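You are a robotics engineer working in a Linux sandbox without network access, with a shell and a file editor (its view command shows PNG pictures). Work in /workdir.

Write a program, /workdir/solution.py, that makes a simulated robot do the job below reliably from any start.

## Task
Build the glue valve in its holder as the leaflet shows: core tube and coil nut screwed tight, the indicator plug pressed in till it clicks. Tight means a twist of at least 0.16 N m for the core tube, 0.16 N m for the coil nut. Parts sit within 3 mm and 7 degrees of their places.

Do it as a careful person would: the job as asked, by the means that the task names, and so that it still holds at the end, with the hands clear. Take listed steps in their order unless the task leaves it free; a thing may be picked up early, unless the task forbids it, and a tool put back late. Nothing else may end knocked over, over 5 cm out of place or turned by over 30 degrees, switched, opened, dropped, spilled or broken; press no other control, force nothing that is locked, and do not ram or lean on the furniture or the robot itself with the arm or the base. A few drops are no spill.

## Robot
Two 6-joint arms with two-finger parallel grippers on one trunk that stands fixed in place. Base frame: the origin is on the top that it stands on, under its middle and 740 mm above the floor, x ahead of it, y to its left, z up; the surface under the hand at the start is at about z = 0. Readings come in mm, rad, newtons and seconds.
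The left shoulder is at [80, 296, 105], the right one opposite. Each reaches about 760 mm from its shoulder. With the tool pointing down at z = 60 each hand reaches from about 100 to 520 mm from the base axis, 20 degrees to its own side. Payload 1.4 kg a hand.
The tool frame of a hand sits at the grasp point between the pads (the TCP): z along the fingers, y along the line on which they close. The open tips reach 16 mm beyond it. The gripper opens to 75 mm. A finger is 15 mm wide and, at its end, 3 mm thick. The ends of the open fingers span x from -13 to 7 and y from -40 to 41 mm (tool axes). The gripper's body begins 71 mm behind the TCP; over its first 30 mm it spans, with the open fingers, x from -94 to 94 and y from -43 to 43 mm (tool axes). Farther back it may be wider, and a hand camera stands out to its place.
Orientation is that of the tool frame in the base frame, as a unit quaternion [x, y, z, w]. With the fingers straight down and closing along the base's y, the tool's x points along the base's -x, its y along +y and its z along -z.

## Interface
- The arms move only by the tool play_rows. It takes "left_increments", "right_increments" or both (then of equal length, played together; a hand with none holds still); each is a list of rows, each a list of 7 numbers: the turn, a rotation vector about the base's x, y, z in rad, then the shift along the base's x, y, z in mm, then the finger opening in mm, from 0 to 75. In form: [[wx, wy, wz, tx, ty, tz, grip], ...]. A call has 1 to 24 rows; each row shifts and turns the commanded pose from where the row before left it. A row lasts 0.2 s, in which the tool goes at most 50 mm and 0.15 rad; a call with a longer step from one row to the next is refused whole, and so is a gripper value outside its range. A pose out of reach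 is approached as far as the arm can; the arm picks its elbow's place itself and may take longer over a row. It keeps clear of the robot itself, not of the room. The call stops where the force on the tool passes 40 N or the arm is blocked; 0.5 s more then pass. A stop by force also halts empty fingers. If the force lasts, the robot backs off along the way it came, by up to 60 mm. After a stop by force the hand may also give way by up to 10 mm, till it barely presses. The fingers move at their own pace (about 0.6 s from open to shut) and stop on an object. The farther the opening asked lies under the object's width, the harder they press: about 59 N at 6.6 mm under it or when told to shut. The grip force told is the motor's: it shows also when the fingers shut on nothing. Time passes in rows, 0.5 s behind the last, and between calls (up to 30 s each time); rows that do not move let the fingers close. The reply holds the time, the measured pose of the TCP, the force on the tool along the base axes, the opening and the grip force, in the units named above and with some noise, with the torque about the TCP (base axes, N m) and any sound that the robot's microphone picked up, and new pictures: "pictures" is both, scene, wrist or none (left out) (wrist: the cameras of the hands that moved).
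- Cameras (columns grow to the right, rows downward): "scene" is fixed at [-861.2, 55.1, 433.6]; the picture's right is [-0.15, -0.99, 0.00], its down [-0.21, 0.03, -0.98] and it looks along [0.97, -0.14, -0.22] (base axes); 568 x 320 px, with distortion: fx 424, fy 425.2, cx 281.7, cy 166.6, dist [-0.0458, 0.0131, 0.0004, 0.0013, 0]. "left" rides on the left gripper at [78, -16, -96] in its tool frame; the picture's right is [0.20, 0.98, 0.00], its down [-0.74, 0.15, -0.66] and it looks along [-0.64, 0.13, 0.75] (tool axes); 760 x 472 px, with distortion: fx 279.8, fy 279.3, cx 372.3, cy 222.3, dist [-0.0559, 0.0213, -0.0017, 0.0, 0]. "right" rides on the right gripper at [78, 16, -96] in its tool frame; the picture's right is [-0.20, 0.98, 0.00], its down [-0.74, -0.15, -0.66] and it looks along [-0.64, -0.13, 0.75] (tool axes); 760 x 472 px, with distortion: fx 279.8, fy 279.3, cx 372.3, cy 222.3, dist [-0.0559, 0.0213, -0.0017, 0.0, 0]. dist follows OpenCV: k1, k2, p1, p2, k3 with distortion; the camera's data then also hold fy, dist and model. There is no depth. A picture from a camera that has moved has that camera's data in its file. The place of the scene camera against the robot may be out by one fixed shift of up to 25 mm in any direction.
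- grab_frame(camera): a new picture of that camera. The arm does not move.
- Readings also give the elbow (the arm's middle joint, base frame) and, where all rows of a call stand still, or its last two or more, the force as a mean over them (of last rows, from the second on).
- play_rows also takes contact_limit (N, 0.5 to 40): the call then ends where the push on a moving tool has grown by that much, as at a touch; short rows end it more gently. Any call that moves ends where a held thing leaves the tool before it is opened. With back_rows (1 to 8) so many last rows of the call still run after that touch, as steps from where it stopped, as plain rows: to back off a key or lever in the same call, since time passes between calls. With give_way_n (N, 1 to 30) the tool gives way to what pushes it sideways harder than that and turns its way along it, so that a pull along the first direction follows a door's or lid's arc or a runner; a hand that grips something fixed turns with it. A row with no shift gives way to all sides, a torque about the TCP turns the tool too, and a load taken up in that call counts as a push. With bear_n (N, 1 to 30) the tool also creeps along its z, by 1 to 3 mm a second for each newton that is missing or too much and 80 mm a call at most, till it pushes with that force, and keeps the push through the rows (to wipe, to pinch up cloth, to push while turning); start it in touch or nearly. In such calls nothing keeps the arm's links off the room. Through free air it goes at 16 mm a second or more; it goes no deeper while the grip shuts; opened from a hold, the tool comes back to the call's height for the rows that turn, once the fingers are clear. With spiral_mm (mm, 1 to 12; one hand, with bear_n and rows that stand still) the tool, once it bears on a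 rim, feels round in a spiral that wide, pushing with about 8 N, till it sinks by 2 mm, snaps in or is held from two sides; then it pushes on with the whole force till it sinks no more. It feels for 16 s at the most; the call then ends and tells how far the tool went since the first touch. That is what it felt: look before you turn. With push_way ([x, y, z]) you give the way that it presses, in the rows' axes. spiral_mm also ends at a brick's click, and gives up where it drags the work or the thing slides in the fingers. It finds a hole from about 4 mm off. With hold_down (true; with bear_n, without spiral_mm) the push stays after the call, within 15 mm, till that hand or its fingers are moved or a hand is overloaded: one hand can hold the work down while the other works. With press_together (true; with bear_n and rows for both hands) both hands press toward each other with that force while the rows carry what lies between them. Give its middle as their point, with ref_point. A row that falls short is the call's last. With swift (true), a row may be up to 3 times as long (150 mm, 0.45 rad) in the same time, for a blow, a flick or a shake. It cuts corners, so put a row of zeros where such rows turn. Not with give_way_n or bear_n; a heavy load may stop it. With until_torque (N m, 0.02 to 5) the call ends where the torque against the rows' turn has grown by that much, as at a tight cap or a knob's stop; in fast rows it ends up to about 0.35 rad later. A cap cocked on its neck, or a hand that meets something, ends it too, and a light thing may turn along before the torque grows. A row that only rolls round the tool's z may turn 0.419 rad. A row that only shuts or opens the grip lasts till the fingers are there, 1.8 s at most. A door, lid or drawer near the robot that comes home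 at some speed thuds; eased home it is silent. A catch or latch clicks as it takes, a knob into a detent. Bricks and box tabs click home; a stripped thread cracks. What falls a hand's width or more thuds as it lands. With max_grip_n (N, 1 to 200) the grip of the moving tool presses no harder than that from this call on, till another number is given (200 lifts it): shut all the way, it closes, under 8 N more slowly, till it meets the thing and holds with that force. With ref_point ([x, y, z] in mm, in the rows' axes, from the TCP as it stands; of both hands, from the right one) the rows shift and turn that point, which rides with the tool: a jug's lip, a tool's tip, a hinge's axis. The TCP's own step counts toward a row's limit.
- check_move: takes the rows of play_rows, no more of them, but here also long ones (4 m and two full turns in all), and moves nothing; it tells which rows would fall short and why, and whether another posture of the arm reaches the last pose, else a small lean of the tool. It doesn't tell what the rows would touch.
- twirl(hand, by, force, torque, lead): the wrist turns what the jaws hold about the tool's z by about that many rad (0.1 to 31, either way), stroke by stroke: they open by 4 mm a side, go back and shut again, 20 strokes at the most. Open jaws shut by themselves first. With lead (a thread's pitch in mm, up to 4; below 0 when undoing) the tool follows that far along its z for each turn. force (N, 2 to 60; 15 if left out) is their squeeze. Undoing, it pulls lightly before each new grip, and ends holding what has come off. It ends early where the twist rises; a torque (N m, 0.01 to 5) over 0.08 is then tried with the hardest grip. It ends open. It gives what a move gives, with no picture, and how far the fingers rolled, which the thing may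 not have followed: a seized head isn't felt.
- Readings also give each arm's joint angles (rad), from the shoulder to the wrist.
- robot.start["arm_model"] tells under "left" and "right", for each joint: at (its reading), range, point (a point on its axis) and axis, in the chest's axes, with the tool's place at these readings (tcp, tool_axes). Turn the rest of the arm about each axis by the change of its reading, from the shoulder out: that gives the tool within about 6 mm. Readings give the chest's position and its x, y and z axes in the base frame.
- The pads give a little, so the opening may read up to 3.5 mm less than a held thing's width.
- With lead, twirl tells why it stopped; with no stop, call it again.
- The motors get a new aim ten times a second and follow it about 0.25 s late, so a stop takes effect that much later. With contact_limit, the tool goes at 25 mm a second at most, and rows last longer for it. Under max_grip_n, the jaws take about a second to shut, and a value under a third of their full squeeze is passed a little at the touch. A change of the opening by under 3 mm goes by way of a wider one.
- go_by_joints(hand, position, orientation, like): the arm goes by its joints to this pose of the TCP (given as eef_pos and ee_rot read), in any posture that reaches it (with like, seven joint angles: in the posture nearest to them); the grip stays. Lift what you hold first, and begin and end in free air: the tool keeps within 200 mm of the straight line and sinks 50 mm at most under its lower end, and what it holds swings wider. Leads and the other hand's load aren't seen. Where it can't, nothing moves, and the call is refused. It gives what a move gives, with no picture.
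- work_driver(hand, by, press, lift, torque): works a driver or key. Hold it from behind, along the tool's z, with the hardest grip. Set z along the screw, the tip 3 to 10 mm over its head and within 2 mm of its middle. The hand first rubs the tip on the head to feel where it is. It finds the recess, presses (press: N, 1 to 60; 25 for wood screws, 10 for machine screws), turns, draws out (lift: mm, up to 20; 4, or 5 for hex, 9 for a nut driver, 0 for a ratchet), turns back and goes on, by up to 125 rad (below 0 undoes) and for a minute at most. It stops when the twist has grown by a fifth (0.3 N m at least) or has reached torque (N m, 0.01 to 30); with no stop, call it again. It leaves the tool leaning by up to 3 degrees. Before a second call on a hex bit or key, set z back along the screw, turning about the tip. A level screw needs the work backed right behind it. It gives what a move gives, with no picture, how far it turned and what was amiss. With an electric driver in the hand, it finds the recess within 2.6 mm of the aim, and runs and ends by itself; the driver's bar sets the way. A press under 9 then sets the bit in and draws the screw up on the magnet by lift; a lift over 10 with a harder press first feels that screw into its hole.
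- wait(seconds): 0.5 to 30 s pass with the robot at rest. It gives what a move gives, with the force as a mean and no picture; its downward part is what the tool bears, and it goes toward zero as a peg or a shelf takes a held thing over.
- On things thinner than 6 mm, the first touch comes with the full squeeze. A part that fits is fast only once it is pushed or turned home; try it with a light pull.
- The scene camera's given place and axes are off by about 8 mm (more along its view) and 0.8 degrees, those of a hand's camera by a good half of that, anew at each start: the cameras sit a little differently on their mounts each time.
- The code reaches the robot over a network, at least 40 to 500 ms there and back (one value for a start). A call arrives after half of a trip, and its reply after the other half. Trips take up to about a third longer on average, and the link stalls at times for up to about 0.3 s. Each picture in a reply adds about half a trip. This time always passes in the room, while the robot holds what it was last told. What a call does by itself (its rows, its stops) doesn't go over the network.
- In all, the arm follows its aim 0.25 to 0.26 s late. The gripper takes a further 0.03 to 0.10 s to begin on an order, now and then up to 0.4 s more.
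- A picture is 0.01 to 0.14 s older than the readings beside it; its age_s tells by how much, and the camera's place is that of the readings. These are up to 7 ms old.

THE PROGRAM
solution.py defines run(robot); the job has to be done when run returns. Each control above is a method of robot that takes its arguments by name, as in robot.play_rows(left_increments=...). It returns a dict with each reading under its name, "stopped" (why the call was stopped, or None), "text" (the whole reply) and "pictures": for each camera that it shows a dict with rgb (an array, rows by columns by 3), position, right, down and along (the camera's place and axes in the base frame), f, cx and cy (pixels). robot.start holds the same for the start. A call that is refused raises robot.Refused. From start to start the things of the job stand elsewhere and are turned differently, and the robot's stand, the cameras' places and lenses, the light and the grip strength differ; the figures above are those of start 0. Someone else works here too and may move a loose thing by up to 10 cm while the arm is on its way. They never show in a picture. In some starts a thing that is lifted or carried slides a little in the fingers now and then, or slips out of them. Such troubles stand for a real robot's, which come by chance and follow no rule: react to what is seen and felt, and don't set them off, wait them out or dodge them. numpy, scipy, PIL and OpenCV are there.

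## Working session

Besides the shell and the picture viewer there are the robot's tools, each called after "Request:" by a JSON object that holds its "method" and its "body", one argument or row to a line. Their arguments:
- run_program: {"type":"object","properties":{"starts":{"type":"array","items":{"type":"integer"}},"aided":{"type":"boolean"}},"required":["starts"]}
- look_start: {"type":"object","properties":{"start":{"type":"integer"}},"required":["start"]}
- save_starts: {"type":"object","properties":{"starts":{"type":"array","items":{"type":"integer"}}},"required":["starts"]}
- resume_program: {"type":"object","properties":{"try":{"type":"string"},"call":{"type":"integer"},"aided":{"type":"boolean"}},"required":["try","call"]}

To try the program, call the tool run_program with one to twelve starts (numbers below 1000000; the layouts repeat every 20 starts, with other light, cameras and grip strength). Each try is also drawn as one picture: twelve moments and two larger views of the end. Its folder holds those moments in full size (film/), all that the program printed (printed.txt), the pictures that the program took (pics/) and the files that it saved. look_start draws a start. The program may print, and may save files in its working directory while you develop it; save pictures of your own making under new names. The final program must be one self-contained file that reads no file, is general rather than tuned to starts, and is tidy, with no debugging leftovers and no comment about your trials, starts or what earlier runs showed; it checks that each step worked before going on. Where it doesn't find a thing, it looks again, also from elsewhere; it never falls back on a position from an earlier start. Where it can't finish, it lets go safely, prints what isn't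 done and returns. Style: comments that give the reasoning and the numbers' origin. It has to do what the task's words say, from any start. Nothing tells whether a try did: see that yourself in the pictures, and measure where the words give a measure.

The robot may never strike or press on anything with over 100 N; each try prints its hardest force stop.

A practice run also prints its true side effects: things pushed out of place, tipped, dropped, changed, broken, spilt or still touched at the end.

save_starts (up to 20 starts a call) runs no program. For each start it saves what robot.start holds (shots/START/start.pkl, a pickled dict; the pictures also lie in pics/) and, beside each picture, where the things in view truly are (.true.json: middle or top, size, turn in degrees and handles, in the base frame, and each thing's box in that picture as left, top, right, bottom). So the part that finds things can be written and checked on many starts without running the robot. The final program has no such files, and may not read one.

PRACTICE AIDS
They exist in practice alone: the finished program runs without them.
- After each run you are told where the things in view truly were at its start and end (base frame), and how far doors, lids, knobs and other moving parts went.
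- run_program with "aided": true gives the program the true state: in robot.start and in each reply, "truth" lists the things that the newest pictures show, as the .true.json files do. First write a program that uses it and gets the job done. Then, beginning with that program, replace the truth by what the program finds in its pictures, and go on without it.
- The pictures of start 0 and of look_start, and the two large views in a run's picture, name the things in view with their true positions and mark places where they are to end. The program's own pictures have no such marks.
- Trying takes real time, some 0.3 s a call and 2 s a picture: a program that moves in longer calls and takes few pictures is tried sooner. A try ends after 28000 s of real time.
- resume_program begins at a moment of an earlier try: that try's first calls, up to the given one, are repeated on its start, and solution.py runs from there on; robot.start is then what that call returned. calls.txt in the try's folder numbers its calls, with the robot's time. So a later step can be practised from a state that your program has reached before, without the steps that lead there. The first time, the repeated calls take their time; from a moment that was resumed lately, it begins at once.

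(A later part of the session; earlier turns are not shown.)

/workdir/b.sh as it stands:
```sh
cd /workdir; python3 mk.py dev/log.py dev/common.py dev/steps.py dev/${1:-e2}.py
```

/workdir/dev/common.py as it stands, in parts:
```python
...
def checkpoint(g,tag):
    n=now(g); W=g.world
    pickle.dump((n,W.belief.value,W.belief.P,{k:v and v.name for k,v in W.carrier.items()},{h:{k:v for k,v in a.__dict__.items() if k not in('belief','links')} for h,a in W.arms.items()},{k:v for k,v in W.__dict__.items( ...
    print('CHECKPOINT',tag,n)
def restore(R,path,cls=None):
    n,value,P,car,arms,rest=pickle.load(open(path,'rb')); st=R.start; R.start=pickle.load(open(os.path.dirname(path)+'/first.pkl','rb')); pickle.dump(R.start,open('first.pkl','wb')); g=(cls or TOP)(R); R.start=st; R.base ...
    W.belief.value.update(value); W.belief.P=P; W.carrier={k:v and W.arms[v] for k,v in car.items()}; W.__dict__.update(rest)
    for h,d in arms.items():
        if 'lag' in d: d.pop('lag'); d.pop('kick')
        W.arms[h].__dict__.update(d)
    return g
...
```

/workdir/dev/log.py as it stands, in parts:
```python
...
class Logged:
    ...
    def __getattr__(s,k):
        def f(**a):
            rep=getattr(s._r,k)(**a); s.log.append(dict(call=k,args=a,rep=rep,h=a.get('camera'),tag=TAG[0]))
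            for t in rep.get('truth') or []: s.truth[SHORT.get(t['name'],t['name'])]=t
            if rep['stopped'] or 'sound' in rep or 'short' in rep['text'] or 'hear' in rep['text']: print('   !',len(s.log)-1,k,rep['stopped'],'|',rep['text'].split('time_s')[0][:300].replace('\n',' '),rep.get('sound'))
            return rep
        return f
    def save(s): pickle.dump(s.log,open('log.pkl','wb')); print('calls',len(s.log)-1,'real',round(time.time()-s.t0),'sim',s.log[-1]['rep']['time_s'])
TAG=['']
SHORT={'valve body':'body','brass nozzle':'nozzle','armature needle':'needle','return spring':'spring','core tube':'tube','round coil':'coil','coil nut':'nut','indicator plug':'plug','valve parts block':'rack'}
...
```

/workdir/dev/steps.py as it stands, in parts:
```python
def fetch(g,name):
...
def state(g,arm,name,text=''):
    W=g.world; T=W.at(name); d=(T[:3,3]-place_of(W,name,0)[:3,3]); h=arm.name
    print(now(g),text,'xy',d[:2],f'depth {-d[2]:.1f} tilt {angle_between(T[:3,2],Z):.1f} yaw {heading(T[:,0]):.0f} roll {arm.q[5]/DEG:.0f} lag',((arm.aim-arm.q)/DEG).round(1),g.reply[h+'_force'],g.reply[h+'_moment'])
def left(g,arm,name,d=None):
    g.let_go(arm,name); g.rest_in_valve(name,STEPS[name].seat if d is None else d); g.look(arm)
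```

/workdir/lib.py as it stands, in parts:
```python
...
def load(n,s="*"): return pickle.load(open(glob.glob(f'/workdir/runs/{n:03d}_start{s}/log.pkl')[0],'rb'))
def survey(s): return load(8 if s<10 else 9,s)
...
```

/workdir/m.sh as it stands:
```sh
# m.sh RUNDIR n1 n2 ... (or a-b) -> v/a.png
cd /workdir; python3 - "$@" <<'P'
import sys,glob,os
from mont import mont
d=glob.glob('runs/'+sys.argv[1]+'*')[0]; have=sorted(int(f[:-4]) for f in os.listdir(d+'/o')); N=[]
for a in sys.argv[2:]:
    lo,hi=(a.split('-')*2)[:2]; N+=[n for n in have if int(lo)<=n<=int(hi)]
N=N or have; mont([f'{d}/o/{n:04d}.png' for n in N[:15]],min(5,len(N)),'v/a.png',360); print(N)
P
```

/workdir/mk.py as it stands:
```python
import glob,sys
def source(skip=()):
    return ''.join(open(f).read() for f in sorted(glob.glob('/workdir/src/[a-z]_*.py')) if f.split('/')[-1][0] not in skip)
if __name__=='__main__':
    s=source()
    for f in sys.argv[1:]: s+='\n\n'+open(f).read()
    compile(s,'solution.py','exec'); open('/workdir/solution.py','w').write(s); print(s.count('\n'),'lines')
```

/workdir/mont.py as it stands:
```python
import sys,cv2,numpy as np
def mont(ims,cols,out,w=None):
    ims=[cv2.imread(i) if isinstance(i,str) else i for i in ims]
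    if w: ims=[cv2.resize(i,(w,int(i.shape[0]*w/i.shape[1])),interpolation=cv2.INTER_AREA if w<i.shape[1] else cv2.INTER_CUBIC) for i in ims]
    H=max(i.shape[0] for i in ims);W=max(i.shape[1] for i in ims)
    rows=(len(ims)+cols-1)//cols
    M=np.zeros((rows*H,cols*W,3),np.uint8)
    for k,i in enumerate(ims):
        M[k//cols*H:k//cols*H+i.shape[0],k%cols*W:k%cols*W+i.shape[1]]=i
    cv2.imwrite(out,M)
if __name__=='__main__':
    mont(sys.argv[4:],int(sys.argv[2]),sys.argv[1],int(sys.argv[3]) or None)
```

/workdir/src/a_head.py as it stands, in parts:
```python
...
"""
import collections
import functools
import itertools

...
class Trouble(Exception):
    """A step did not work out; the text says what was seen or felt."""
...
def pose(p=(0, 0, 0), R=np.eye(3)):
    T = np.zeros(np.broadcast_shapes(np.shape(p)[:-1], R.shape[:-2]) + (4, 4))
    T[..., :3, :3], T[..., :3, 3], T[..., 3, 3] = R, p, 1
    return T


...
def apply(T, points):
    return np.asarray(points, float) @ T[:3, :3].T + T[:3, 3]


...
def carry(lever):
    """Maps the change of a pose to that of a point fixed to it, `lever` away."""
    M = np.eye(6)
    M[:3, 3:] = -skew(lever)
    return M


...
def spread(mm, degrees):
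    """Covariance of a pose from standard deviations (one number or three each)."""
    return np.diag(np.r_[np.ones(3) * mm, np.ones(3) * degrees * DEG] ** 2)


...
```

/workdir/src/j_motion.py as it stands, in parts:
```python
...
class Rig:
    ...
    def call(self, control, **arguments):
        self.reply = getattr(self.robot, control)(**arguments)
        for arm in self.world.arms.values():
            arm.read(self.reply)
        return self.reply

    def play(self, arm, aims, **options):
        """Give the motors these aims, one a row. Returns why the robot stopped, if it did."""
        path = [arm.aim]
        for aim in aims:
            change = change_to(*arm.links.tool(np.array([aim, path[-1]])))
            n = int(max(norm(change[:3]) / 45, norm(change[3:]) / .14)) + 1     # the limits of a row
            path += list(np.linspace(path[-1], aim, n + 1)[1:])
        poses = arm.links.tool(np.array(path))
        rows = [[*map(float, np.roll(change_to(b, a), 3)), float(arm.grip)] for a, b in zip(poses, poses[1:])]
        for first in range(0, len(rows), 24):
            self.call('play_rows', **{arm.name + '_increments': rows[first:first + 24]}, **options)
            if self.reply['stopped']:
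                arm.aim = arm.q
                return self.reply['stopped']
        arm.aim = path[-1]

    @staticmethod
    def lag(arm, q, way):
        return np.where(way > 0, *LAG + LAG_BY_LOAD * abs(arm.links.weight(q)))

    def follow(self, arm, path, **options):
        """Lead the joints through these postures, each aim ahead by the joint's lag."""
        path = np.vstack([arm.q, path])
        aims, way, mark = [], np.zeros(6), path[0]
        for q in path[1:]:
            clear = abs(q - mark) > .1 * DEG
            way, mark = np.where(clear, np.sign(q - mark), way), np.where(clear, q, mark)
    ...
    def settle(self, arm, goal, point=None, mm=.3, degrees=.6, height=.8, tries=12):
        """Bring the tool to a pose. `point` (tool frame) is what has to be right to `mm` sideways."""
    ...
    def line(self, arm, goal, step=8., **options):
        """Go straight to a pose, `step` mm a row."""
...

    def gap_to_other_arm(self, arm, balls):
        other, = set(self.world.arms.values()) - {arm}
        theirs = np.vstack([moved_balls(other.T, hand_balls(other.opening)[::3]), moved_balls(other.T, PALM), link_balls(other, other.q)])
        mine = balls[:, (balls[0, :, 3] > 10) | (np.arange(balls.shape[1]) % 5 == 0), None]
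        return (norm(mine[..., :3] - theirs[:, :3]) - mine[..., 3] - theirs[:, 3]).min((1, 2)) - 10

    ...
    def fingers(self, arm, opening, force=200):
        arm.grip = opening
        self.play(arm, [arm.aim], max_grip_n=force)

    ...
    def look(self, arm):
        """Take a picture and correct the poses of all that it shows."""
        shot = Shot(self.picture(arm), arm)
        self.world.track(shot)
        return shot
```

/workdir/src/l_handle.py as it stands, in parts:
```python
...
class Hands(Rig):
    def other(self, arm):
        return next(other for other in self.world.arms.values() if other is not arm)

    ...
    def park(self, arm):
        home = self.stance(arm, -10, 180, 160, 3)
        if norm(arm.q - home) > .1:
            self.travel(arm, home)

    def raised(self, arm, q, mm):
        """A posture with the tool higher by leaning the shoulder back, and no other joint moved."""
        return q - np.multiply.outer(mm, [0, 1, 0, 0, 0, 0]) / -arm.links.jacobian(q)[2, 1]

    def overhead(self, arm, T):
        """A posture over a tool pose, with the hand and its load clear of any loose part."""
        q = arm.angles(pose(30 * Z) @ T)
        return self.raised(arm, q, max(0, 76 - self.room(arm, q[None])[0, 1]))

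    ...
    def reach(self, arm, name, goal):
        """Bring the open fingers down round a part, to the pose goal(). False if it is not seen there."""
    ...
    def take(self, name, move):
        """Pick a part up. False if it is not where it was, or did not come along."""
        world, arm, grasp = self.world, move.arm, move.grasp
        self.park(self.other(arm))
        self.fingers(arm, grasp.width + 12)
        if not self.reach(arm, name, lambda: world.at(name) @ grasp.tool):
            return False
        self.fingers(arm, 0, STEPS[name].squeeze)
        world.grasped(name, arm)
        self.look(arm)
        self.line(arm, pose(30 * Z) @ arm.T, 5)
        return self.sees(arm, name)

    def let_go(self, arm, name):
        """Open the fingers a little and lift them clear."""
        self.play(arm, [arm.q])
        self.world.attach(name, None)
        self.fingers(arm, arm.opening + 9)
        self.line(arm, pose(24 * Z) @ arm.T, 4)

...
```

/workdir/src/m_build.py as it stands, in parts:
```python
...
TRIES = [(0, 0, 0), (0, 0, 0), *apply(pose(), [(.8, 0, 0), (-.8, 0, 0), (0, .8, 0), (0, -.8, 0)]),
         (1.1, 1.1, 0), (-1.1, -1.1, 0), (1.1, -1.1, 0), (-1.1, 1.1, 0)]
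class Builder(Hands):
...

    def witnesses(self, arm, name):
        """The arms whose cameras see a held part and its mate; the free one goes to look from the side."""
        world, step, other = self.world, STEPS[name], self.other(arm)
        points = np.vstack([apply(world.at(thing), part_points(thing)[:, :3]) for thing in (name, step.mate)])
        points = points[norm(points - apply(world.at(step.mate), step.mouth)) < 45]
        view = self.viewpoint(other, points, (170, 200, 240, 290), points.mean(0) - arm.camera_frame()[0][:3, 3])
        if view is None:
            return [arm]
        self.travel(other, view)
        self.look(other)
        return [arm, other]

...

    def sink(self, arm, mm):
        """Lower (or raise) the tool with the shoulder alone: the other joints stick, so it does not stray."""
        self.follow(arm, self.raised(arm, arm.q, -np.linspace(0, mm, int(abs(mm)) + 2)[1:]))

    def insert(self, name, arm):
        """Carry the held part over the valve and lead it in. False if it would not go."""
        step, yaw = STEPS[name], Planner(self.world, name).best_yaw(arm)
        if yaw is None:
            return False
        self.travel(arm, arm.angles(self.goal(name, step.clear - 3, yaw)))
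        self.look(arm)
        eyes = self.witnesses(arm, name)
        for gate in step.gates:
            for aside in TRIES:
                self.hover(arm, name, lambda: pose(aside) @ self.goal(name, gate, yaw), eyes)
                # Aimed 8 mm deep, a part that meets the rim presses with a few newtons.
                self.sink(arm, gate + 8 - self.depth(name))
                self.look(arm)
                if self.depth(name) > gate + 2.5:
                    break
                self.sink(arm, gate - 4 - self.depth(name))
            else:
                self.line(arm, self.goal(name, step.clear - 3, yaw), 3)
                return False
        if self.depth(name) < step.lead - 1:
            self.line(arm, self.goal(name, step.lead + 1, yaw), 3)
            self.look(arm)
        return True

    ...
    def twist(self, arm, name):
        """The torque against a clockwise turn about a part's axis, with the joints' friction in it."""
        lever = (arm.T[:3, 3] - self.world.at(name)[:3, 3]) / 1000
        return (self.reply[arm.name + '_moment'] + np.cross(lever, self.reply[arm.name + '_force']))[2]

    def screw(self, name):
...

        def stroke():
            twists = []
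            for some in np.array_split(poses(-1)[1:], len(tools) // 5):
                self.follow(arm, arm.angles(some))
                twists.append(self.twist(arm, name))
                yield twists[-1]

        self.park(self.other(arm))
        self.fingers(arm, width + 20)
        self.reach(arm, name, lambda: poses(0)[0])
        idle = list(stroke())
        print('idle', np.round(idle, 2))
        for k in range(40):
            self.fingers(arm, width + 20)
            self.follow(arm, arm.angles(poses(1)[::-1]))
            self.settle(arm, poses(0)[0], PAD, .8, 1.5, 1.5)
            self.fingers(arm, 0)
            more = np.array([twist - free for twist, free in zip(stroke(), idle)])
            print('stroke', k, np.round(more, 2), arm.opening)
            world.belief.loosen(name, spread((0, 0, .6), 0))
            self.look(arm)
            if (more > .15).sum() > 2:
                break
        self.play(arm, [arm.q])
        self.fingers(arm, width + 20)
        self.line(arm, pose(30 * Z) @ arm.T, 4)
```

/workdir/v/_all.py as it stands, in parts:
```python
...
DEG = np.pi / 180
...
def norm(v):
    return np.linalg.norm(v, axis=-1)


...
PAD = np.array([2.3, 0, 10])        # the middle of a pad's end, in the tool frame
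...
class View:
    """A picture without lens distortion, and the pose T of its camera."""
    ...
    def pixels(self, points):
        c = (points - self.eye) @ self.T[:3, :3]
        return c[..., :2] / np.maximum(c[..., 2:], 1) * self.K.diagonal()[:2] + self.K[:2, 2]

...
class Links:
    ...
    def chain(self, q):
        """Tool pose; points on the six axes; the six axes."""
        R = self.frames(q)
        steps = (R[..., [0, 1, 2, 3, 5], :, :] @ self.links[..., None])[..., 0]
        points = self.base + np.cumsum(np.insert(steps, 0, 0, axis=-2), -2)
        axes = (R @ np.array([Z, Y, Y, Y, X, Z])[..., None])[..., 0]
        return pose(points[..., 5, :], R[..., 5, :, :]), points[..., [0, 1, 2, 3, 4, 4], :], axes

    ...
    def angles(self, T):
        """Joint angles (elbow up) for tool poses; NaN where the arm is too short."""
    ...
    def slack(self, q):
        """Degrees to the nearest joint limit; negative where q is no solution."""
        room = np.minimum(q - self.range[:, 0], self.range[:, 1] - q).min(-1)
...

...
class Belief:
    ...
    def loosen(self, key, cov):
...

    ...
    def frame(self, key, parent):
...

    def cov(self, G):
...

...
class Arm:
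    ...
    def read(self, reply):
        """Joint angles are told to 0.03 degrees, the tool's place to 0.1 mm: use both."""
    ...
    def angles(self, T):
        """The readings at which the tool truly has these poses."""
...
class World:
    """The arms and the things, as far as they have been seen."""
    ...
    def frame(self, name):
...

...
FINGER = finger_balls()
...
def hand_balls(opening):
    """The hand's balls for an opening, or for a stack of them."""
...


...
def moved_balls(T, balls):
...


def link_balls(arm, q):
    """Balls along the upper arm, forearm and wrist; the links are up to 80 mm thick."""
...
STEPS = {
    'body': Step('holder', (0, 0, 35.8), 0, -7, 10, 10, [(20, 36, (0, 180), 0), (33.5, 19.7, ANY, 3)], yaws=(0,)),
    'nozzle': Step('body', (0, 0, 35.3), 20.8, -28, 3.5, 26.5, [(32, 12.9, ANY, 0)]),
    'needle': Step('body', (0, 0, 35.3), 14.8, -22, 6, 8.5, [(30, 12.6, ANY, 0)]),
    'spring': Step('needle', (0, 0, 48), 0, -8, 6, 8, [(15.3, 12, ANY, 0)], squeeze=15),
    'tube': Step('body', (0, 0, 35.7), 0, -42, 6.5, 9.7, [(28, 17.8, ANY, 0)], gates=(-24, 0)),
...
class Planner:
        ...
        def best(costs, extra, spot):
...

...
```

```bash
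cd /workdir; cat > w3.py <<'E'
from lib import *
from scipy.optimize import least_squares
S=pickle.load(open('runs/024_start1/S.pkl','rb')); W=World(survey(1)[0]['rep']); D=[];F=[]
for an,qa,oa,q0,q1,ob,why,g0,g1 in S:
    a=W.arms[an]; b=W.arms['left' if an=='right' else 'right']
    (D if q1 is not None else F).append((a.links.chain(qa),b.links.chain((q0+q1)/2 if q1 is not None else q0)))
def balls(c,p):
    T,J,_=c; H=p[:20].reshape(5,4); H=np.vstack([H,H*[1,-1,1,1]]); s=np.linspace(0,1,8)[:,None]
    return np.vstack([moved_balls(T,H),np.c_[J[2]*(1-s)+J[3]*s,np.full(8,p[20])],np.r_[J[4],p[21]]])
def gap(d,p,w=0):
    A,B=balls(d[0],p),balls(d[1],p); G=norm(A[:,None,:3]-B[:,:3])-A[:,None,3]-B[:,3]
    return G.min() if not w else np.unravel_index(G.argmin(),G.shape)
rng=np.random.default_rng(0); best=None
for k in range(6):
    p0=np.array([0,0,-10,35, -35,35,-75,40, -44,0,-130,55, 70,0,-95,35, -20,10,-40,40, 45,50.])+rng.normal(0,6,22)*(k>0)
    r=least_squares(lambda p:np.r_[[gap(d,p) for d in D],[min(gap(d,p),0) for d in F],(p-p0)*.1],p0,loss='soft_l1',f_scale=3,max_nfev=40)
    if best is None or r.cost<best.cost: best=r
p=best.x; print(p[:20].reshape(5,4).round(),p[20:]); g=np.array([gap(d,p) for d in D]); print(np.percentile(g,[0,5,25,50,75,95,100]),np.percentile([gap(d,p) for d in F],[0,5,50]))
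print(collections.Counter(i if i>=10 else i%5 for d in D for i in gap(d,p,1)))
E
python3 w3.py
```

```text
[[  24.  -35.    2.    4.]
 [ -54.   58.  -74.   15.]
 [ -68.    8. -163.   50.]
 [  72.    0. -113.   23.]
 [ -49.   -0.  -19.    9.]] [70.34 66.55]
[-24.05 -12.79  -3.36   1.58  11.92  28.86  38.44] [-41.11 -15.1    6.98]
Counter({np.int64(2): 104, np.int64(18): 63, np.int64(1): 45, np.int64(17): 14, np.int64(4): 13, np.int64(0): 10, np.int64(3): 3})
```

```bash
cd /workdir; cat > w4.py <<'E'
from lib import *
S=pickle.load(open('runs/024_start1/S.pkl','rb')); W=World(survey(1)[0]['rep']); D=[];F=[]
def groups(a,q,o):
    T,J,_=a.links.chain(q); hb=moved_balls(T,hand_balls(o)); n=2*len(FINGER); L=link_balls(a,q)
    return [hb[:n],hb[n:n+15],hb[n+15:n+17],hb[n+17:],L[-1:],L[6:-1],L[:6]]
for an,qa,oa,q0,q1,ob,why,g0,g1 in S:
    a=W.arms[an]; b=W.arms['left' if an=='right' else 'right']
    A,B=groups(a,qa,oa),groups(b,q0,ob)
    M=np.array([[(norm(x[:,None,:3]-y[:,:3])-x[:,None,3]-y[:,3]).min() for y in B] for x in A])
    (D if q1 is not None else F).append(M)
D,F=np.array(D),np.array(F); rng=np.random.default_rng(0)
def G(M,e): return (M-e[:,None]-e).min((1,2))
def cost(e): g=G(D,e); return g.max()-g.mean()+.3*np.maximum(g.max()-G(F,e),0).mean()
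e=np.zeros(7)
for k in range(20000):
    f=e+rng.normal(0,4,7)*(rng.random(7)<.4)
    if cost(f)<cost(e): e=f
e+=G(D,e).max()/2; print('finger rail motor cam wrist fore upper',e.round(),np.percentile(G(D,e),[0,25,50,75,100]))
E
python3 w4.py
```

```text
finger rail motor cam wrist fore upper [ 11.  31.  10. -11.  42.  34.  49.] [-59.32 -42.86 -31.81 -21.56  -0.  ]
```

```bash
cd /workdir; python3 - <<'E'
p='src/j_motion.py'; s=open(p).read()
s=s.replace('''        path = [arm.aim]
        for aim in aims:
''','''        if arm.links.slack(np.array(aims)).min() < -1:
            raise Trouble('a move leaves the reach of the %s arm' % arm.name)
        path = [arm.aim]
        for aim in aims:
''')
s=s.replace('''                arm.aim = arm.q
                return self.reply['stopped']
        arm.aim = path[-1]
''','''                arm.aim = arm.q
                return self.reply['stopped']
            if 'short by' in self.reply['text']:
                self.realign(arm)
                raise Trouble('the %s arm fell short of its aim' % arm.name)
        arm.aim = path[-1]

    def realign(self, arm):
        """Rows count from the last aim. Where that is no longer known, give a new one outright."""
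        arm.aim = arm.q
        with contextlib.suppress(self.robot.Refused):
            self.call('go_by_joints', hand=arm.name, position=list(self.reply[arm.name + '_eef_pos']),
                      orientation=list(self.reply[arm.name + '_ee_rot']))
''')
s=s.replace('''        arm.aim = arm.q
        with contextlib''','''        arm.aim = arm.q
        with contextlib''')
s=s.replace('''    def gap_to_other_arm(self, arm, balls):
''','''    def gap_to_other_arm(self, arm, balls):
        """Less 70 mm: at up to that distance the robot's own guard stops the arms."""
''').replace(".min((1, 2)) - 10",".min((1, 2)) - 70")
open(p,'w').write(s)
p='src/a_head.py'; s=open(p).read(); s=s.replace("import collections\n","import collections\nimport contextlib\n"); open(p,'w').write(s)
p='src/l_handle.py'; s=open(p).read()
s=s.replace('''    def overhead(self''','''    def sink(self, arm, mm):
        """Lower (or raise) the tool with the shoulder alone: the other joints stick, so it does not stray."""
        self.follow(arm, self.raised(arm, arm.q, -np.linspace(0, mm, int(abs(mm)) + 2)[1:]))

    def lift(self, arm, mm):
        """Go straight up, or on the shoulder's arc where the wrist is at its end."""
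        if arm.links.slack(arm.angles(pose(mm * Z) @ arm.T)) > 1.5:
            self.line(arm, pose(mm * Z) @ arm.T, 4)
        else:
            self.sink(arm, -mm)

    def overhead(self''')
s=s.replace("self.line(arm, pose(30 * Z) @ arm.T, 5)","self.lift(arm, 30)").replace("self.line(arm, pose(24 * Z) @ arm.T, 4)","self.lift(arm, 24)")
open(p,'w').write(s)
p='src/m_build.py'; s=open(p).read()
a=s.index("    def sink("); b=s.index("    def insert("); s=s[:a]+s[b:]
s=s.replace('''        eyes = self.witnesses(arm, name)
        for gate in step.gates:
            for aside in TRIES:
''','''        eyes = [arm]
        for gate in step.gates:
            for k, aside in enumerate(TRIES):
                if len(eyes) == 1 and (k == 1 or not k and self.doubt(name) > .6):
                    eyes = self.witnesses(arm, name)
''')
s=s.replace('''    def witnesses(''','''    def doubt(self, name):
        """How well it is known (mm) where a part's nose is, sideways from its mate."""
        (T, G), (mate, H) = self.world.frame(name), self.world.frame(STEPS[name].mate)
        nose = apply(T, STEPS[name].nose * Z)
        return np.sqrt(self.world.belief.cov((carry(nose - T[:3, 3]) @ G - carry(nose - mate[:3, 3]) @ H)[:2]).trace())

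    def witnesses(''')
s=s.replace("(170, 200, 240, 290)","(200, 240, 290, 340)")
a=s.index("        def stroke():")
s=s[:a]+'''        def stroke(): 
            for k in range(1, len(tools) - 2, 3):
                self.follow(arm, arm.angles(poses(-1)[k:k + 3]))
                yield self.twist(arm, name)

        self.park(self.other(arm))
        self.fingers(arm, width + 20)
        self.reach(arm, name, lambda: poses(0)[0])
        free, twists = [list(stroke())], [0]
        print('idle', np.round(free[0], 2))
        tight = lambda: twists[-1] > .24 or min(twists[-2:]) > .15
        while not tight():
            if len(twists) > 160:
                raise Trouble('the %s does not get tight' % name)
            self.fingers(arm, width + 20)
            self.follow(arm, arm.angles(poses(1)[::-1]))
            self.settle(arm, poses(0)[0], PAD, .8, 1.5, 1.5)
            self.fingers(arm, 0)
            readings = []
            for reading, usual in zip(stroke(), np.median(free, axis=0)):
                readings.append(reading)
                twists.append(reading - usual)
                if tight():
                    break
            print('stroke', np.round(twists[-len(readings):], 2), arm.opening)
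            free.append(readings)
            world.belief.loosen(name, spread((0, 0, .6), 0))
            self.look(arm)
        self.play(arm, [arm.q])
        self.fingers(arm, width + 20)
        self.lift(arm, 30)
'''
open(p,'w').write(s)
p='dev/log.py'; s=open(p).read()
s=s.replace("rep['text'].split('time_s')[0][:300].replace('\\n',' ')","[l[:200] for l in rep['text'].split('\\n') if 'short' in l or 'hear' in l or 'sound' in l]").replace("len(s.log)-1,k,rep['stopped']","len(s.log)-1+s.base,k,rep['stopped']")
s=s.replace("rep=getattr(s._r,k)(**a);","assert len(s.log)<LIMIT[0],'call limit'; rep=getattr(s._r,k)(**a);").replace("TAG=['']","TAG=['']; LIMIT=[3000]")
open(p,'w').write(s)
E
cat > dev/e2.py <<'E'
def run(robot):
    R=Logged(robot); LIMIT[0]=170
    try:
        g=restore(R,'/workdir/runs/023_start1/ck_tube.pkl'); W=g.world
        arm=fetch(g,'coil'); print(g.insert('coil',arm)); state(g,arm,'coil'); left(g,arm,'coil'); checkpoint(g,'coil')
        arm=fetch(g,'nut'); checkpoint(g,'nuthold'); print(g.insert('nut',arm)); state(g,arm,'nut'); checkpoint(g,'nutin')
        for k in range(4): g.sink(arm,4); state(g,arm,'nut')
        g.look(arm); g.witnesses(arm,'nut')
    except Exception: traceback.print_exc()
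    R.save()
E
./b.sh
```

```text
1622 lines
```

Request:
{"method": "resume_program", "body": {
  "try": "023_start1",
  "call": 483,
  "aided": true
}}

```text
start 1: the program ran to its end; ended at 1169 s after 136 calls; force stops 0; side effects: gv nut is still touched; picture: runs/025_start1/film.png
truly, at the start (base frame, mm): valve body middle [300.0, -29.0, 18.0], turned -7.0 degrees; brass nozzle middle [322.0, -193.0, 17.0], turned -150.0 degrees; armature needle middle [388.0, 204.0, 6.0], turned -157.0 degrees; return spring middle [444.0, -7.0, 33.0], turned -88.0 degrees; round coil middle [396.0, -423.0, 18.0], turned -64.0 degrees; core tube middle [267.0, 41.0, 33.0], turned 31.0 degrees; coil nut middle [270.0, -185.0, 8.0], turned -136.0 degrees; indicator plug middle [446.0, -51.0, 39.0], turned -88.0 degrees; leaflet middle [613.0, -111.0, 133.0], turned -93.0 degrees; shim carton middle [680.0, 250.0, 26.0], turned -90.0 degrees; valve parts block middle [443.0, 15.0, 15.0], turned -88.0 degrees
truly, at the end (base frame, mm): valve body middle [375.0, -177.0, 44.0], turned -90.0 degrees; round coil middle [375.0, -157.0, 85.0], turned -86.0 degrees; core tube middle [376.0, -170.0, 85.0], turned -15.0 degrees; coil nut middle [376.0, -171.0, 119.0], turned -124.0 degrees; indicator plug middle [446.0, -51.0, 39.0], turned -88.0 degrees; valve parts block middle [443.0, 15.0, 15.0], turned -88.0 degrees; leaflet middle [613.0, -111.0, 133.0], turned -93.0 degrees
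0 None
558 r reach nut hol=0.73/0.5 nut=0.55/0.4 |  z -0.2 tilt 0.2 | true [270, -185, 8] foot 0 tilt 0 yaw -136
563 r reach nut hol=0.54/1.1 nut=0.41/0.3 |  z -0.2 tilt 0.2 | true [270, -185, 8] foot 0 tilt 0 yaw -136
569 r reach nut hol=0.53/1.4 nut=0.46/0.5 |  z -0.2 tilt 0.2 | true [270, -185, 8] foot 0 tilt 0 yaw -136
573 r take nut hol=0.49/0.7 nut=0.44/0.8 |  z -0.1 tilt 0.4 | true [270, -186, 8] foot 0 tilt 0 yaw -136
575 r take nut hol=0.62/0.8 nut=0.39/0.4 |  z 30.0 tilt 0.7 | true [270, -187, 38] foot 30 tilt 1 yaw -136
   took True opening 24.8
CHECKPOINT nuthold 575
577 r insert nut hol=0.65/0.5 nut=0.49/0.6 tub=0.32/0.5 | xy [0.38 2.26] depth -14.8 sd [0.38 0.26 0.49] z 131.4 tilt 0.2 | true [377, -170, 139] foot 131 tilt 1 yaw -124
585 r hover nut hol=0.66/0.8 nut=0.50/0.4 tub=0.28/0.3 | xy [-0.52 -0.32] depth -2.9 sd [0.36 0.22 0.49] z 119.5 tilt 0.7 | true [374, -170, 127] foot 119 tilt 0 yaw -125
598 r hover nut hol=0.68/1.6 nut=0.50/0.4 tub=0.31/0.2 | xy [0.81 0.52] depth -3.5 sd [0.36 0.21 0.48] z 120.1 tilt 0.5 | true [375, -171, 128] foot 120 tilt 0 yaw -125
610 r hover nut hol=0.68/0.6 nut=0.50/0.3 tub=0.32/0.2 | xy [ 0.46 -0.13] depth -3.6 sd [0.36 0.21 0.49] z 120.2 tilt 0.8 | true [375, -171, 128] foot 120 tilt 0 yaw -125
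612 r insert nut hol=0.67/0.4 nut=0.54/0.6 tub=0.26/0.4 | xy [0.35 0.38] depth 6.1 sd [0.33 0.19 0.47] z 110.4 tilt 1.8 | true [376, -170, 119] foot 110 tilt 1 yaw -125
True
612  xy [ 0.36 -0.35] depth 6.1 tilt 1.8 yaw -125 roll -3 lag [ 0.   1.2  0.1  0.  -0.   0.3] [-2.3, -0.2, 0.7] [0.01, -0.12, -0.04]
CHECKPOINT nutin 612
613  xy [ 0.74 -0.36] depth 6.2 tilt 1.9 yaw -125 roll -3 lag [-0.   1.4  0.3 -0.2  0.   0.2] [-4.3, -0.3, 3.4] [-0.03, -0.15, -0.04]
614  xy [ 0.67 -0.32] depth 6.2 tilt 2.0 yaw -125 roll -3 lag [ 0.   1.6  0.  -0.   0.1  0. ] [-2.9, -0.3, 2.5] [-0.01, -0.13, -0.02]
615  xy [ 0.8  -0.37] depth 6.2 tilt 2.0 yaw -125 roll -4 lag [ 0.   1.6  0.1 -0.1 -0.   0.1] [-3.2, -1.4, 3.0] [-0.02, -0.16, -0.05]
616  xy [ 0.82 -0.63] depth 6.2 tilt 2.0 yaw -124 roll -4 lag [-0.   1.6  0.  -0.1  0.   0.3] [-3.2, -0.3, 2.0] [-0.02, -0.08, -0.06]
617 r run nut hol=0.67/0.8 nut=0.53/0.5 tub=0.24/0.4 | xy [0.34 0.47] depth 6.1 sd [0.32 0.18 0.47] z 110.4 tilt 2.0 | true [376, -170, 119] foot 110 tilt 1 yaw -124
619 l witnesses nut hol=0.55/1.0 nut=0.35/0.3 tub=0.45/0.4 | xy [0.29 0.49] depth 6.1 sd [0.38 0.27 0.5 ] z 110.5 tilt 2.1 | true [376, -171, 119] foot 110 tilt 1 yaw -124
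calls 136 real 253 sim 1169.2
```

```bash
cd /workdir; head -24 runs/025_start1/printed.txt | tail -17| cut -c1-170; ./m.sh 025 518-619
```

```text
503 r insert coil hol=0.75/1.3 coi=0.53/2.2 tub=0.62/0.9 | xy [ 5.27 -4.57] depth -20.9 sd [0.34 0.47 1.  ] z 122.6 tilt 3.2 | true [370, -162, 139] foot 119 tilt 4 yaw -
521 r hover coil hol=0.73/1.0 coi=0.56/0.9 | xy [ 0.67 -0.66] depth -2.7 sd [0.22 0.33 0.9 ] z 104.4 tilt 1.1 | true [374, -158, 122] foot 103 tilt 0 yaw -89
534 r hover coil hol=0.74/0.6 coi=0.55/0.6 | xy [ 0.24 -0.6 ] depth -3.0 sd [0.22 0.32 0.83] z 104.7 tilt 1.4 | true [374, -158, 122] foot 104 tilt 1 yaw -90
547 r hover coil hol=0.74/0.9 coi=0.54/0.5 | xy [-0.12 -0.49] depth -3.7 sd [0.22 0.31 0.79] z 105.5 tilt 1.8 | true [374, -157, 123] foot 104 tilt 1 yaw -89
549 r insert coil hol=0.74/0.9 coi=0.56/0.5 tub=0.43/0.4 | xy [-0.42 -0.1 ] depth 8.1 sd [0.17 0.26 0.73] z 93.6 tilt 1.9 | true [375, -157, 112] foot 93 tilt 1 yaw -89
551 r insert coil hol=0.69/0.4 coi=0.56/0.9 tub=0.37/0.3 | xy [-0.05 -0.04] depth 35.1 sd [0.16 0.24 0.65] z 66.6 tilt 1.0 | true [374, -157, 85] foot 66 tilt 0 yaw -89
True
551  xy [-0.12  0.07] depth 35.1 tilt 1.0 yaw 91 roll 88 lag [ 0.6 -1.5  1.  -0.7  1.7  2. ] [2.6, 1.3, 2.0] [-0.04, 0.06, 0.03]
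555 r left coil hol=0.68/0.8 tub=0.49/0.6 coi=0.62/0.8 | xy [ 0.24 -0.  ] depth 34.6 sd [0.22 0.27 1.01] z 67.1 tilt 0.1 | true [374, -157, 84] foot 66 tilt 0 yaw -89
CHECKPOINT coil 555
plan nut 3.5 right lean 8.0 None
558 r reach nut hol=0.73/0.5 nut=0.55/0.4 |  z -0.2 tilt 0.2 | true [270, -185, 8] foot 0 tilt 0 yaw -136
563 r reach nut hol=0.54/1.1 nut=0.41/0.3 |  z -0.2 tilt 0.2 | true [270, -185, 8] foot 0 tilt 0 yaw -136
569 r reach nut hol=0.53/1.4 nut=0.46/0.5 |  z -0.2 tilt 0.2 | true [270, -185, 8] foot 0 tilt 0 yaw -136
573 r take nut hol=0.49/0.7 nut=0.44/0.8 |  z -0.1 tilt 0.4 | true [270, -186, 8] foot 0 tilt 0 yaw -136
575 r take nut hol=0.62/0.8 nut=0.39/0.4 |  z 30.0 tilt 0.7 | true [270, -187, 38] foot 30 tilt 1 yaw -136
   took True opening 24.8
[521, 534, 547, 549, 551, 555, 558, 563, 569, 573, 575, 577, 585, 598, 610, 612, 617, 619]
```

View /workdir/v/a.png

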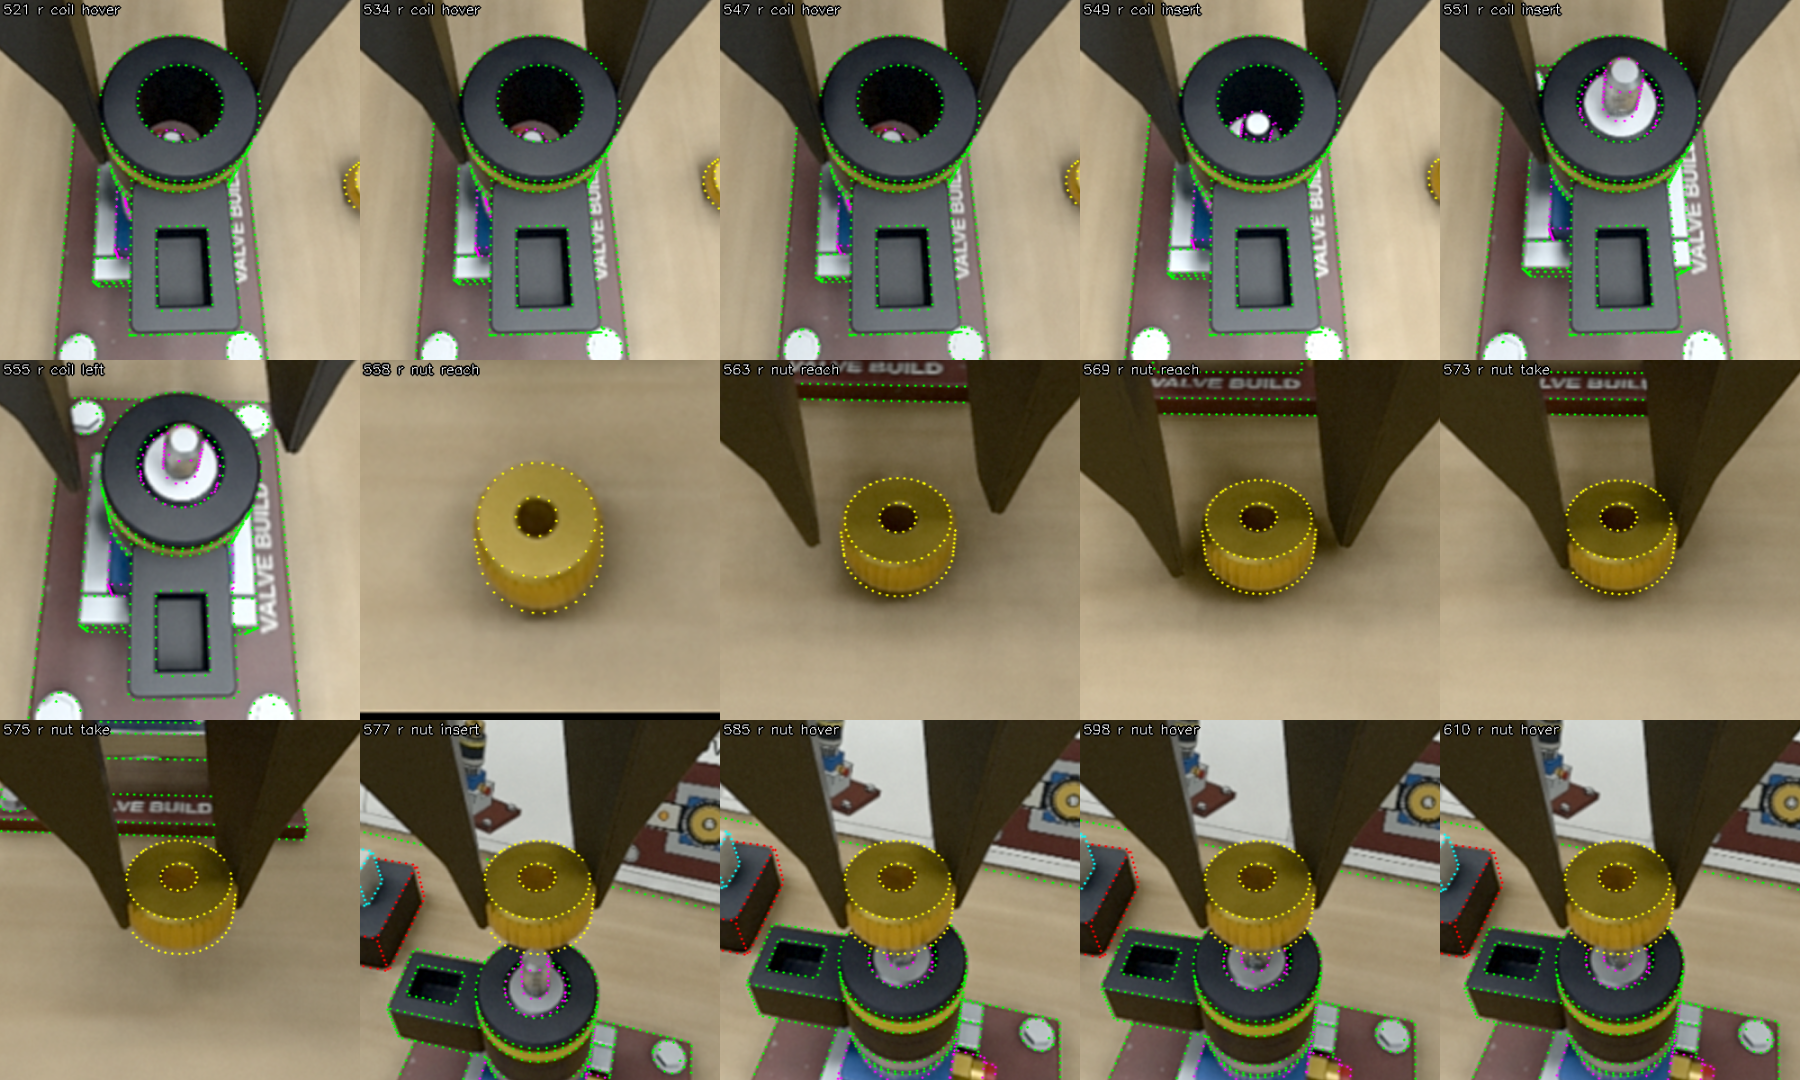

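```bash
cd /workdir; cat > w5.py <<'E'
from lib import *
L=load(25,1)
for i,e in enumerate(L):
    if 'pulse' in e and (521<i+483<535 or 585<i+483<611):
        h,q,aim,kick,w,q1,aim1=e['pulse']; d=(q1-q)/DEG; w=w/DEG
        print(i+483,' | '.join(f'{w[j]:5.2f} {d[j]:5.2f} k{kick[int(w[j]<0),j]/DEG:4.1f}' if w[j] else f'      {d[j]:5.2f}      ' if abs(d[j])>.03 else ' '*17 for j in range(6)))
E
python3 w5.py
```

```text
522       -0.17       | -0.06 -0.03 k 0.3 |        0.09       |                   | -0.16 -0.06 k 0.6 |  0.85  0.23 k 0.7
523  0.24  0.02 k 0.7 | -0.12 -0.27 k 0.4 |        0.08       | -0.19 -0.18 k-0.0 |                   |  0.30 -0.30 k 0.7
524  0.24 -0.01 k 0.7 |        0.04       |                   |        0.08       |                   |  0.97  0.01 k 0.7
525  0.24 -0.05 k 0.7 |                   |        0.03       | -0.13 -0.08 k 0.0 |                   |  0.53 -0.01 k 0.7
526  0.27  0.01 k 0.7 |                   |                   |        0.08       |                   |  1.00  0.18 k 0.7
527  0.28  0.16 k 0.7 |                   |                   | -0.14 -0.11 k 0.0 |        0.03       |  0.41 -0.00 k 0.7
528  0.31  0.20 k 0.7 |                   |                   |                   |                   |  0.69  0.11 k 0.7
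529  0.15 -0.01 k 0.7 |                   |                   |                   |                   |  0.64 -0.00 k 0.7
530  0.14  0.02 k 0.7 |                   |        0.06       |       -0.03       |                   |  0.67  0.01 k 0.7
531       -0.04       |                   |                   |                   | -0.23 -0.10 k 0.7 |  0.60  0.17 k 0.7
532       -0.08       |                   |                   |                   | -0.12 -0.13 k 0.7 |  0.51 -0.06 k 0.7
533       -0.11       |                   |                   |                   |                   |  0.64  0.05 k 0.7
586                   | -0.06 -0.04 k 0.4 |                   |                   |  0.18  0.18 k 0.3 |       -0.17      
587                   |                   |                   |                   |  0.07  0.10 k 0.3 |       -0.23      
588       -0.04       |                   |                   |                   |       -0.10       |  0.39 -0.00 k 0.7
589                   |        0.07       |       -0.10       |        0.05       |                   |  0.33 -0.00 k 0.7
590                   |                   |  0.05  0.07 k 0.2 |                   |                   |  0.36 -0.00 k 0.7
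591                   |       -0.06       |                   |                   |                   |  0.49  0.00 k 0.7
592                   |        0.08       |       -0.09       |        0.05       |                   |  0.60 -0.00 k 0.7
593                   |                   |       -0.04       |        0.06       |                   |  0.70  0.23 k 0.7
594                   |                   |        0.03       |       -0.06       |                   |  0.60  0.11 k 0.7
595                   | -0.06 -0.09 k 0.4 |  0.05  0.01 k 0.1 |                   |                   |  0.55 -0.00 k 0.7
596                   |        0.03       |       -0.03       |        0.06       |                   |  0.62  0.29 k 0.7
597                   |                   |                   |                   |                   |  0.34 -0.00 k 0.7
599        0.04       |                   |  0.08 -0.00 k 0.2 |                   | -0.29 -0.08 k-0.2 |       -0.28      
600                   |                   |  0.08 -0.01 k 0.3 |                   | -0.29 -0.50 k-0.0 |  0.16 -0.00 k 0.7
601                   |                   |  0.09 -0.01 k 0.4 |                   |  0.15  0.17 k 0.3 |       -0.40      
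602                   |        0.04       |  0.11  0.60 k 0.6 |        0.03       |                   |  0.10 -0.00 k 0.7
603                   | -0.42 -0.66 k 0.4 |                   | -0.45 -0.50 k 0.3 |                   |  0.07 -0.11 k 0.7
604                   |  0.20  0.20 k-0.1 |                   |        0.09       |                   |  0.19 -0.23 k 0.7
605       -0.07       |  0.05  0.12 k-0.1 |                   | -0.09 -0.11 k 0.3 |                   |  0.49  0.12 k 0.7
606                   | -0.07 -0.22 k 0.2 |        0.04       |        0.03       |                   |  0.82  0.40 k 0.7
607                   |  0.06  0.08 k-0.2 |       -0.04       | -0.08 -0.01 k 0.3 |                   |  0.45  0.11 k 0.7
608                   |                   |                   |                   |                   |  0.33  0.00 k 0.7
609                   |  0.06  0.00 k-0.2 |                   |                   |                   |  0.33  0.11 k 0.7
```

```bash
cd /workdir; cat shapes.py | cut -c1-220; cat > w6.py <<'E'
from lib import *
import os
ims=[]
def shot_at(run,n,base):
    L=load(run,1); e=L[n-base]; val,car,Tc,Th,text,name=e['world']; h='left' if 'left' in e['rep']['pictures'] and len(e['rep']['pictures'])==1 else 'right'
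    return View(e['rep']['pictures'][h],Tc),val,car
for run,n,base,nm in((23,441,426,'tube'),(23,480,426,'tube'),(25,577,483,'tube'),(25,619,483,'nut')):
    v,val,car=shot_at(run,n,base); T=val['tube']; c=v.pixels(apply(T,(45 if nm=='tube' else 58)*Z)).astype(int); r=45 if nm=='tube' else 25
    ims.append(cv2.rotate(cv2.resize(v.rgb[c[1]-r:c[1]+r,c[0]-r:c[0]+r,::-1],(440,440),interpolation=cv2.INTER_CUBIC),cv2.ROTATE_180))
mont(ims,4,'v/a.png')
E
python3 w6.py
```

```text
from lib import *
def side(x,z): return pose((x,0,z))@turn(Y,90)
def body(g):
    a,h,rn,hn,rb,zi,r1,x1,r2,x2=g
    return [box('blue',(-a,a),(-a,a),(0,h)),Lathe('steel',[(rn,h),(rn,hn),(rb,hn),(rb,h)],mute=(3,)),Lathe('brass',[(r1,a),(r1,x1),(0,x1)],side(0,zi)),Lathe('red',[(0,x1),(r2,x1),(r2,x2),(0,x2)],side(0,zi))]
def nozzle(g):
    r0,z1,r1,z2,r2,z3,r3,z4=g
    return [Lathe('brass',[(0,0),(r0,0),(r1,z1),(r1,z2),(r2,z4),(r2,z3),(r3,z3),(0,z3-8)],mute=(2,3))]
def needle(g):
    r0,z1,r1,zb0,zb1,z2,r2,z3,z4=g
    return [Lathe('steel',[(0,0),(r0,0),(r0,z1),(r1,z4),(r1,zb0),(r1,zb1),(r1,z2),(r2,z2),(r2,z3),(0,z3)])]
def tube(g):
    r0,z0,r1,z1,r2,z2=g
    return [Lathe('steel',[(0,0),(r0,0),(r0,z0),(r1,z0),(r1,z1),(r2,z1),(r2,z2),(0,z2)])]
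def coil(g):
    r,h,rh,y0,y1,s0,s1,bx,by,b0,b1,k0,k1,ky=g
    return [Lathe('black',[(0,0),(r,0),(r,s0),(r,s1),(r,y0),(r,y1),(r,h),(rh,h),(rh,0)],mute=(8,)),box('black',(14,bx),(-by,by),(b0,b1)),box('black',(k0,k1),(-ky,ky),(b1-1,b1+.05))]
def nut(g):
    r,h,rh,c,c2,d,d2=g
    return [Lathe('brass',[(0,0),(r-d,0),(r,d2),(r,h-c2),(r-c,h),(rh,h),(rh,0)],mute=(3,6))]
def plug(g):
    a,b,z0,z1,r,z2,ta,tb=g
    return [box('cream',(-a,a),(-b,b),(z0,z1)),Lathe('orange',[(r,z1),(r,z2),(0,z2)]),box('black',(-ta,ta),(-tb,tb),(0,z0))]
def spring(g):
    r,ri,h=g
    return [Lathe('steel',[(r,6),(r,h),(ri,h),(ri,6)],mute=(0,3))]
def rack(g):
    a,b,h,x1,r1,x2,r2=g
    return [box('black',(-a,a),(-b,b),(0,h))]+[Lathe('black',[(r,h+.05),(0,h+.05)],pose((x,0,0))) for x,r in((x1,r1),(x2,r2))]
G={'valve body':(body,[18,26,10,36,6.8,12,6.5,28.5,4.5,33]),'brass nozzle':(nozzle,[.7,8,3.6,19,6.5,34,3.9,20]),'armature needle':(needle,[1.2,13.8,6.4,30,32.6,40,3,48,14.2]),
'core tube':(tube,[15,15,9,50,3.9,65]),'round coil':(coil,[18,36,9.6,27.5,33,2,7,45,11,6,26,24,40.5,5.7]),'coil nut':(nut,[13.5,16,4.2,1.5,1.5,2,3]),'indicator plug':(plug,[11,9,9,32,4,35,6,4]),'return spring':(spring,[6
def truth_pose(t):
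    n=t['name']; c=np.array(t['centre']); R=turn(Z,t['yaw'])
    off={'valve body':7,'round coil':13.5}.get(n,0)
    if n=='round coil': R=R@turn(Z,180)
    if t['tilt']>45: return pose(c)@R@turn(X,90)@pose((0,0,-t['size'][2]/2))
    return pose(c)@R@pose((-off,0,-t['size'][2]/2))
def refine(make,g,obs,fixed=(),cov=spread(3,1),iters=8,gs=1.5,reaches=(4,3,3,2,2,1.5,1.5,1.5,1.5,1.5),verbose=True):
    """obs: [view,T_prior,T,hiding]"""
    g=np.array(g,float); g0=g.copy(); n=len(g); prior=inv(cov)
    for it in range(iters):
        reach=reaches[it]; M=make(g); Ms=[make(g+1e-4*np.eye(n)[k]) if k not in fixed else None for k in range(n)]
        Gp=np.diag([1e6 if k in fixed else 1/gs**2 for k in range(n)]); S=Gp.copy(); b=-Gp@(g-g0); keep=[]; Q=[]
        for v,T0,T,hid in obs:
            gap=2.003*norm(v.eye-T[:3,3])/v.K[0,0]
            raw=lambda M:[np.vstack(x) for x in zip(*(s.edges(apply(inv(T),v.eye),gap) for s in M))]
            P,D=raw(M); Wp=apply(T,P); ok=v.shows(Wp,[(M,T),*hid]); uv=v.pixels(Wp[ok]); nn=unit(v.pixels(apply(T,P+.1*D)[ok])-uv)[:,::-1]*[-1,1]
            off,w=v.nearest_edges(uv,nn,reach); A=v.sensitivity(Wp[ok],nn,T[:3,3]); B=np.zeros((len(uv),n))
            for k in range(n):
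                if Ms[k] and (Pk:=raw(Ms[k])[0]).shape==P.shape: B[:,k]=((v.pixels(apply(T,Pk[ok]))-uv)*nn).sum(1)/1e-4
            B[abs(B)>50]=0; Q.append((w*np.exp(-.5*(off/.6)**2)).mean()); w=w/(1+(off/(reach*.45))**2)**2
            Hi=inv((A.T*w)@A+prior); C=(A.T*w)@B; a=A.T@(w*off)-prior@change_to(T,T0)
            S+=(B.T*w)@B-C.T@Hi@C; b+=B.T@(w*off)-C.T@Hi@a; keep.append((Hi,C,a))
        dg=np.linalg.solve(S,b); g+=dg
        for o,(Hi,C,a) in zip(obs,keep): o[2]=nudge(o[2],Hi@(a-C@dg))
    if verbose: print('g',g.round(2).tolist(),'\n  sd',np.sqrt(np.diag(inv(S))).round(2),'q',np.round(Q,2))
    return g
```

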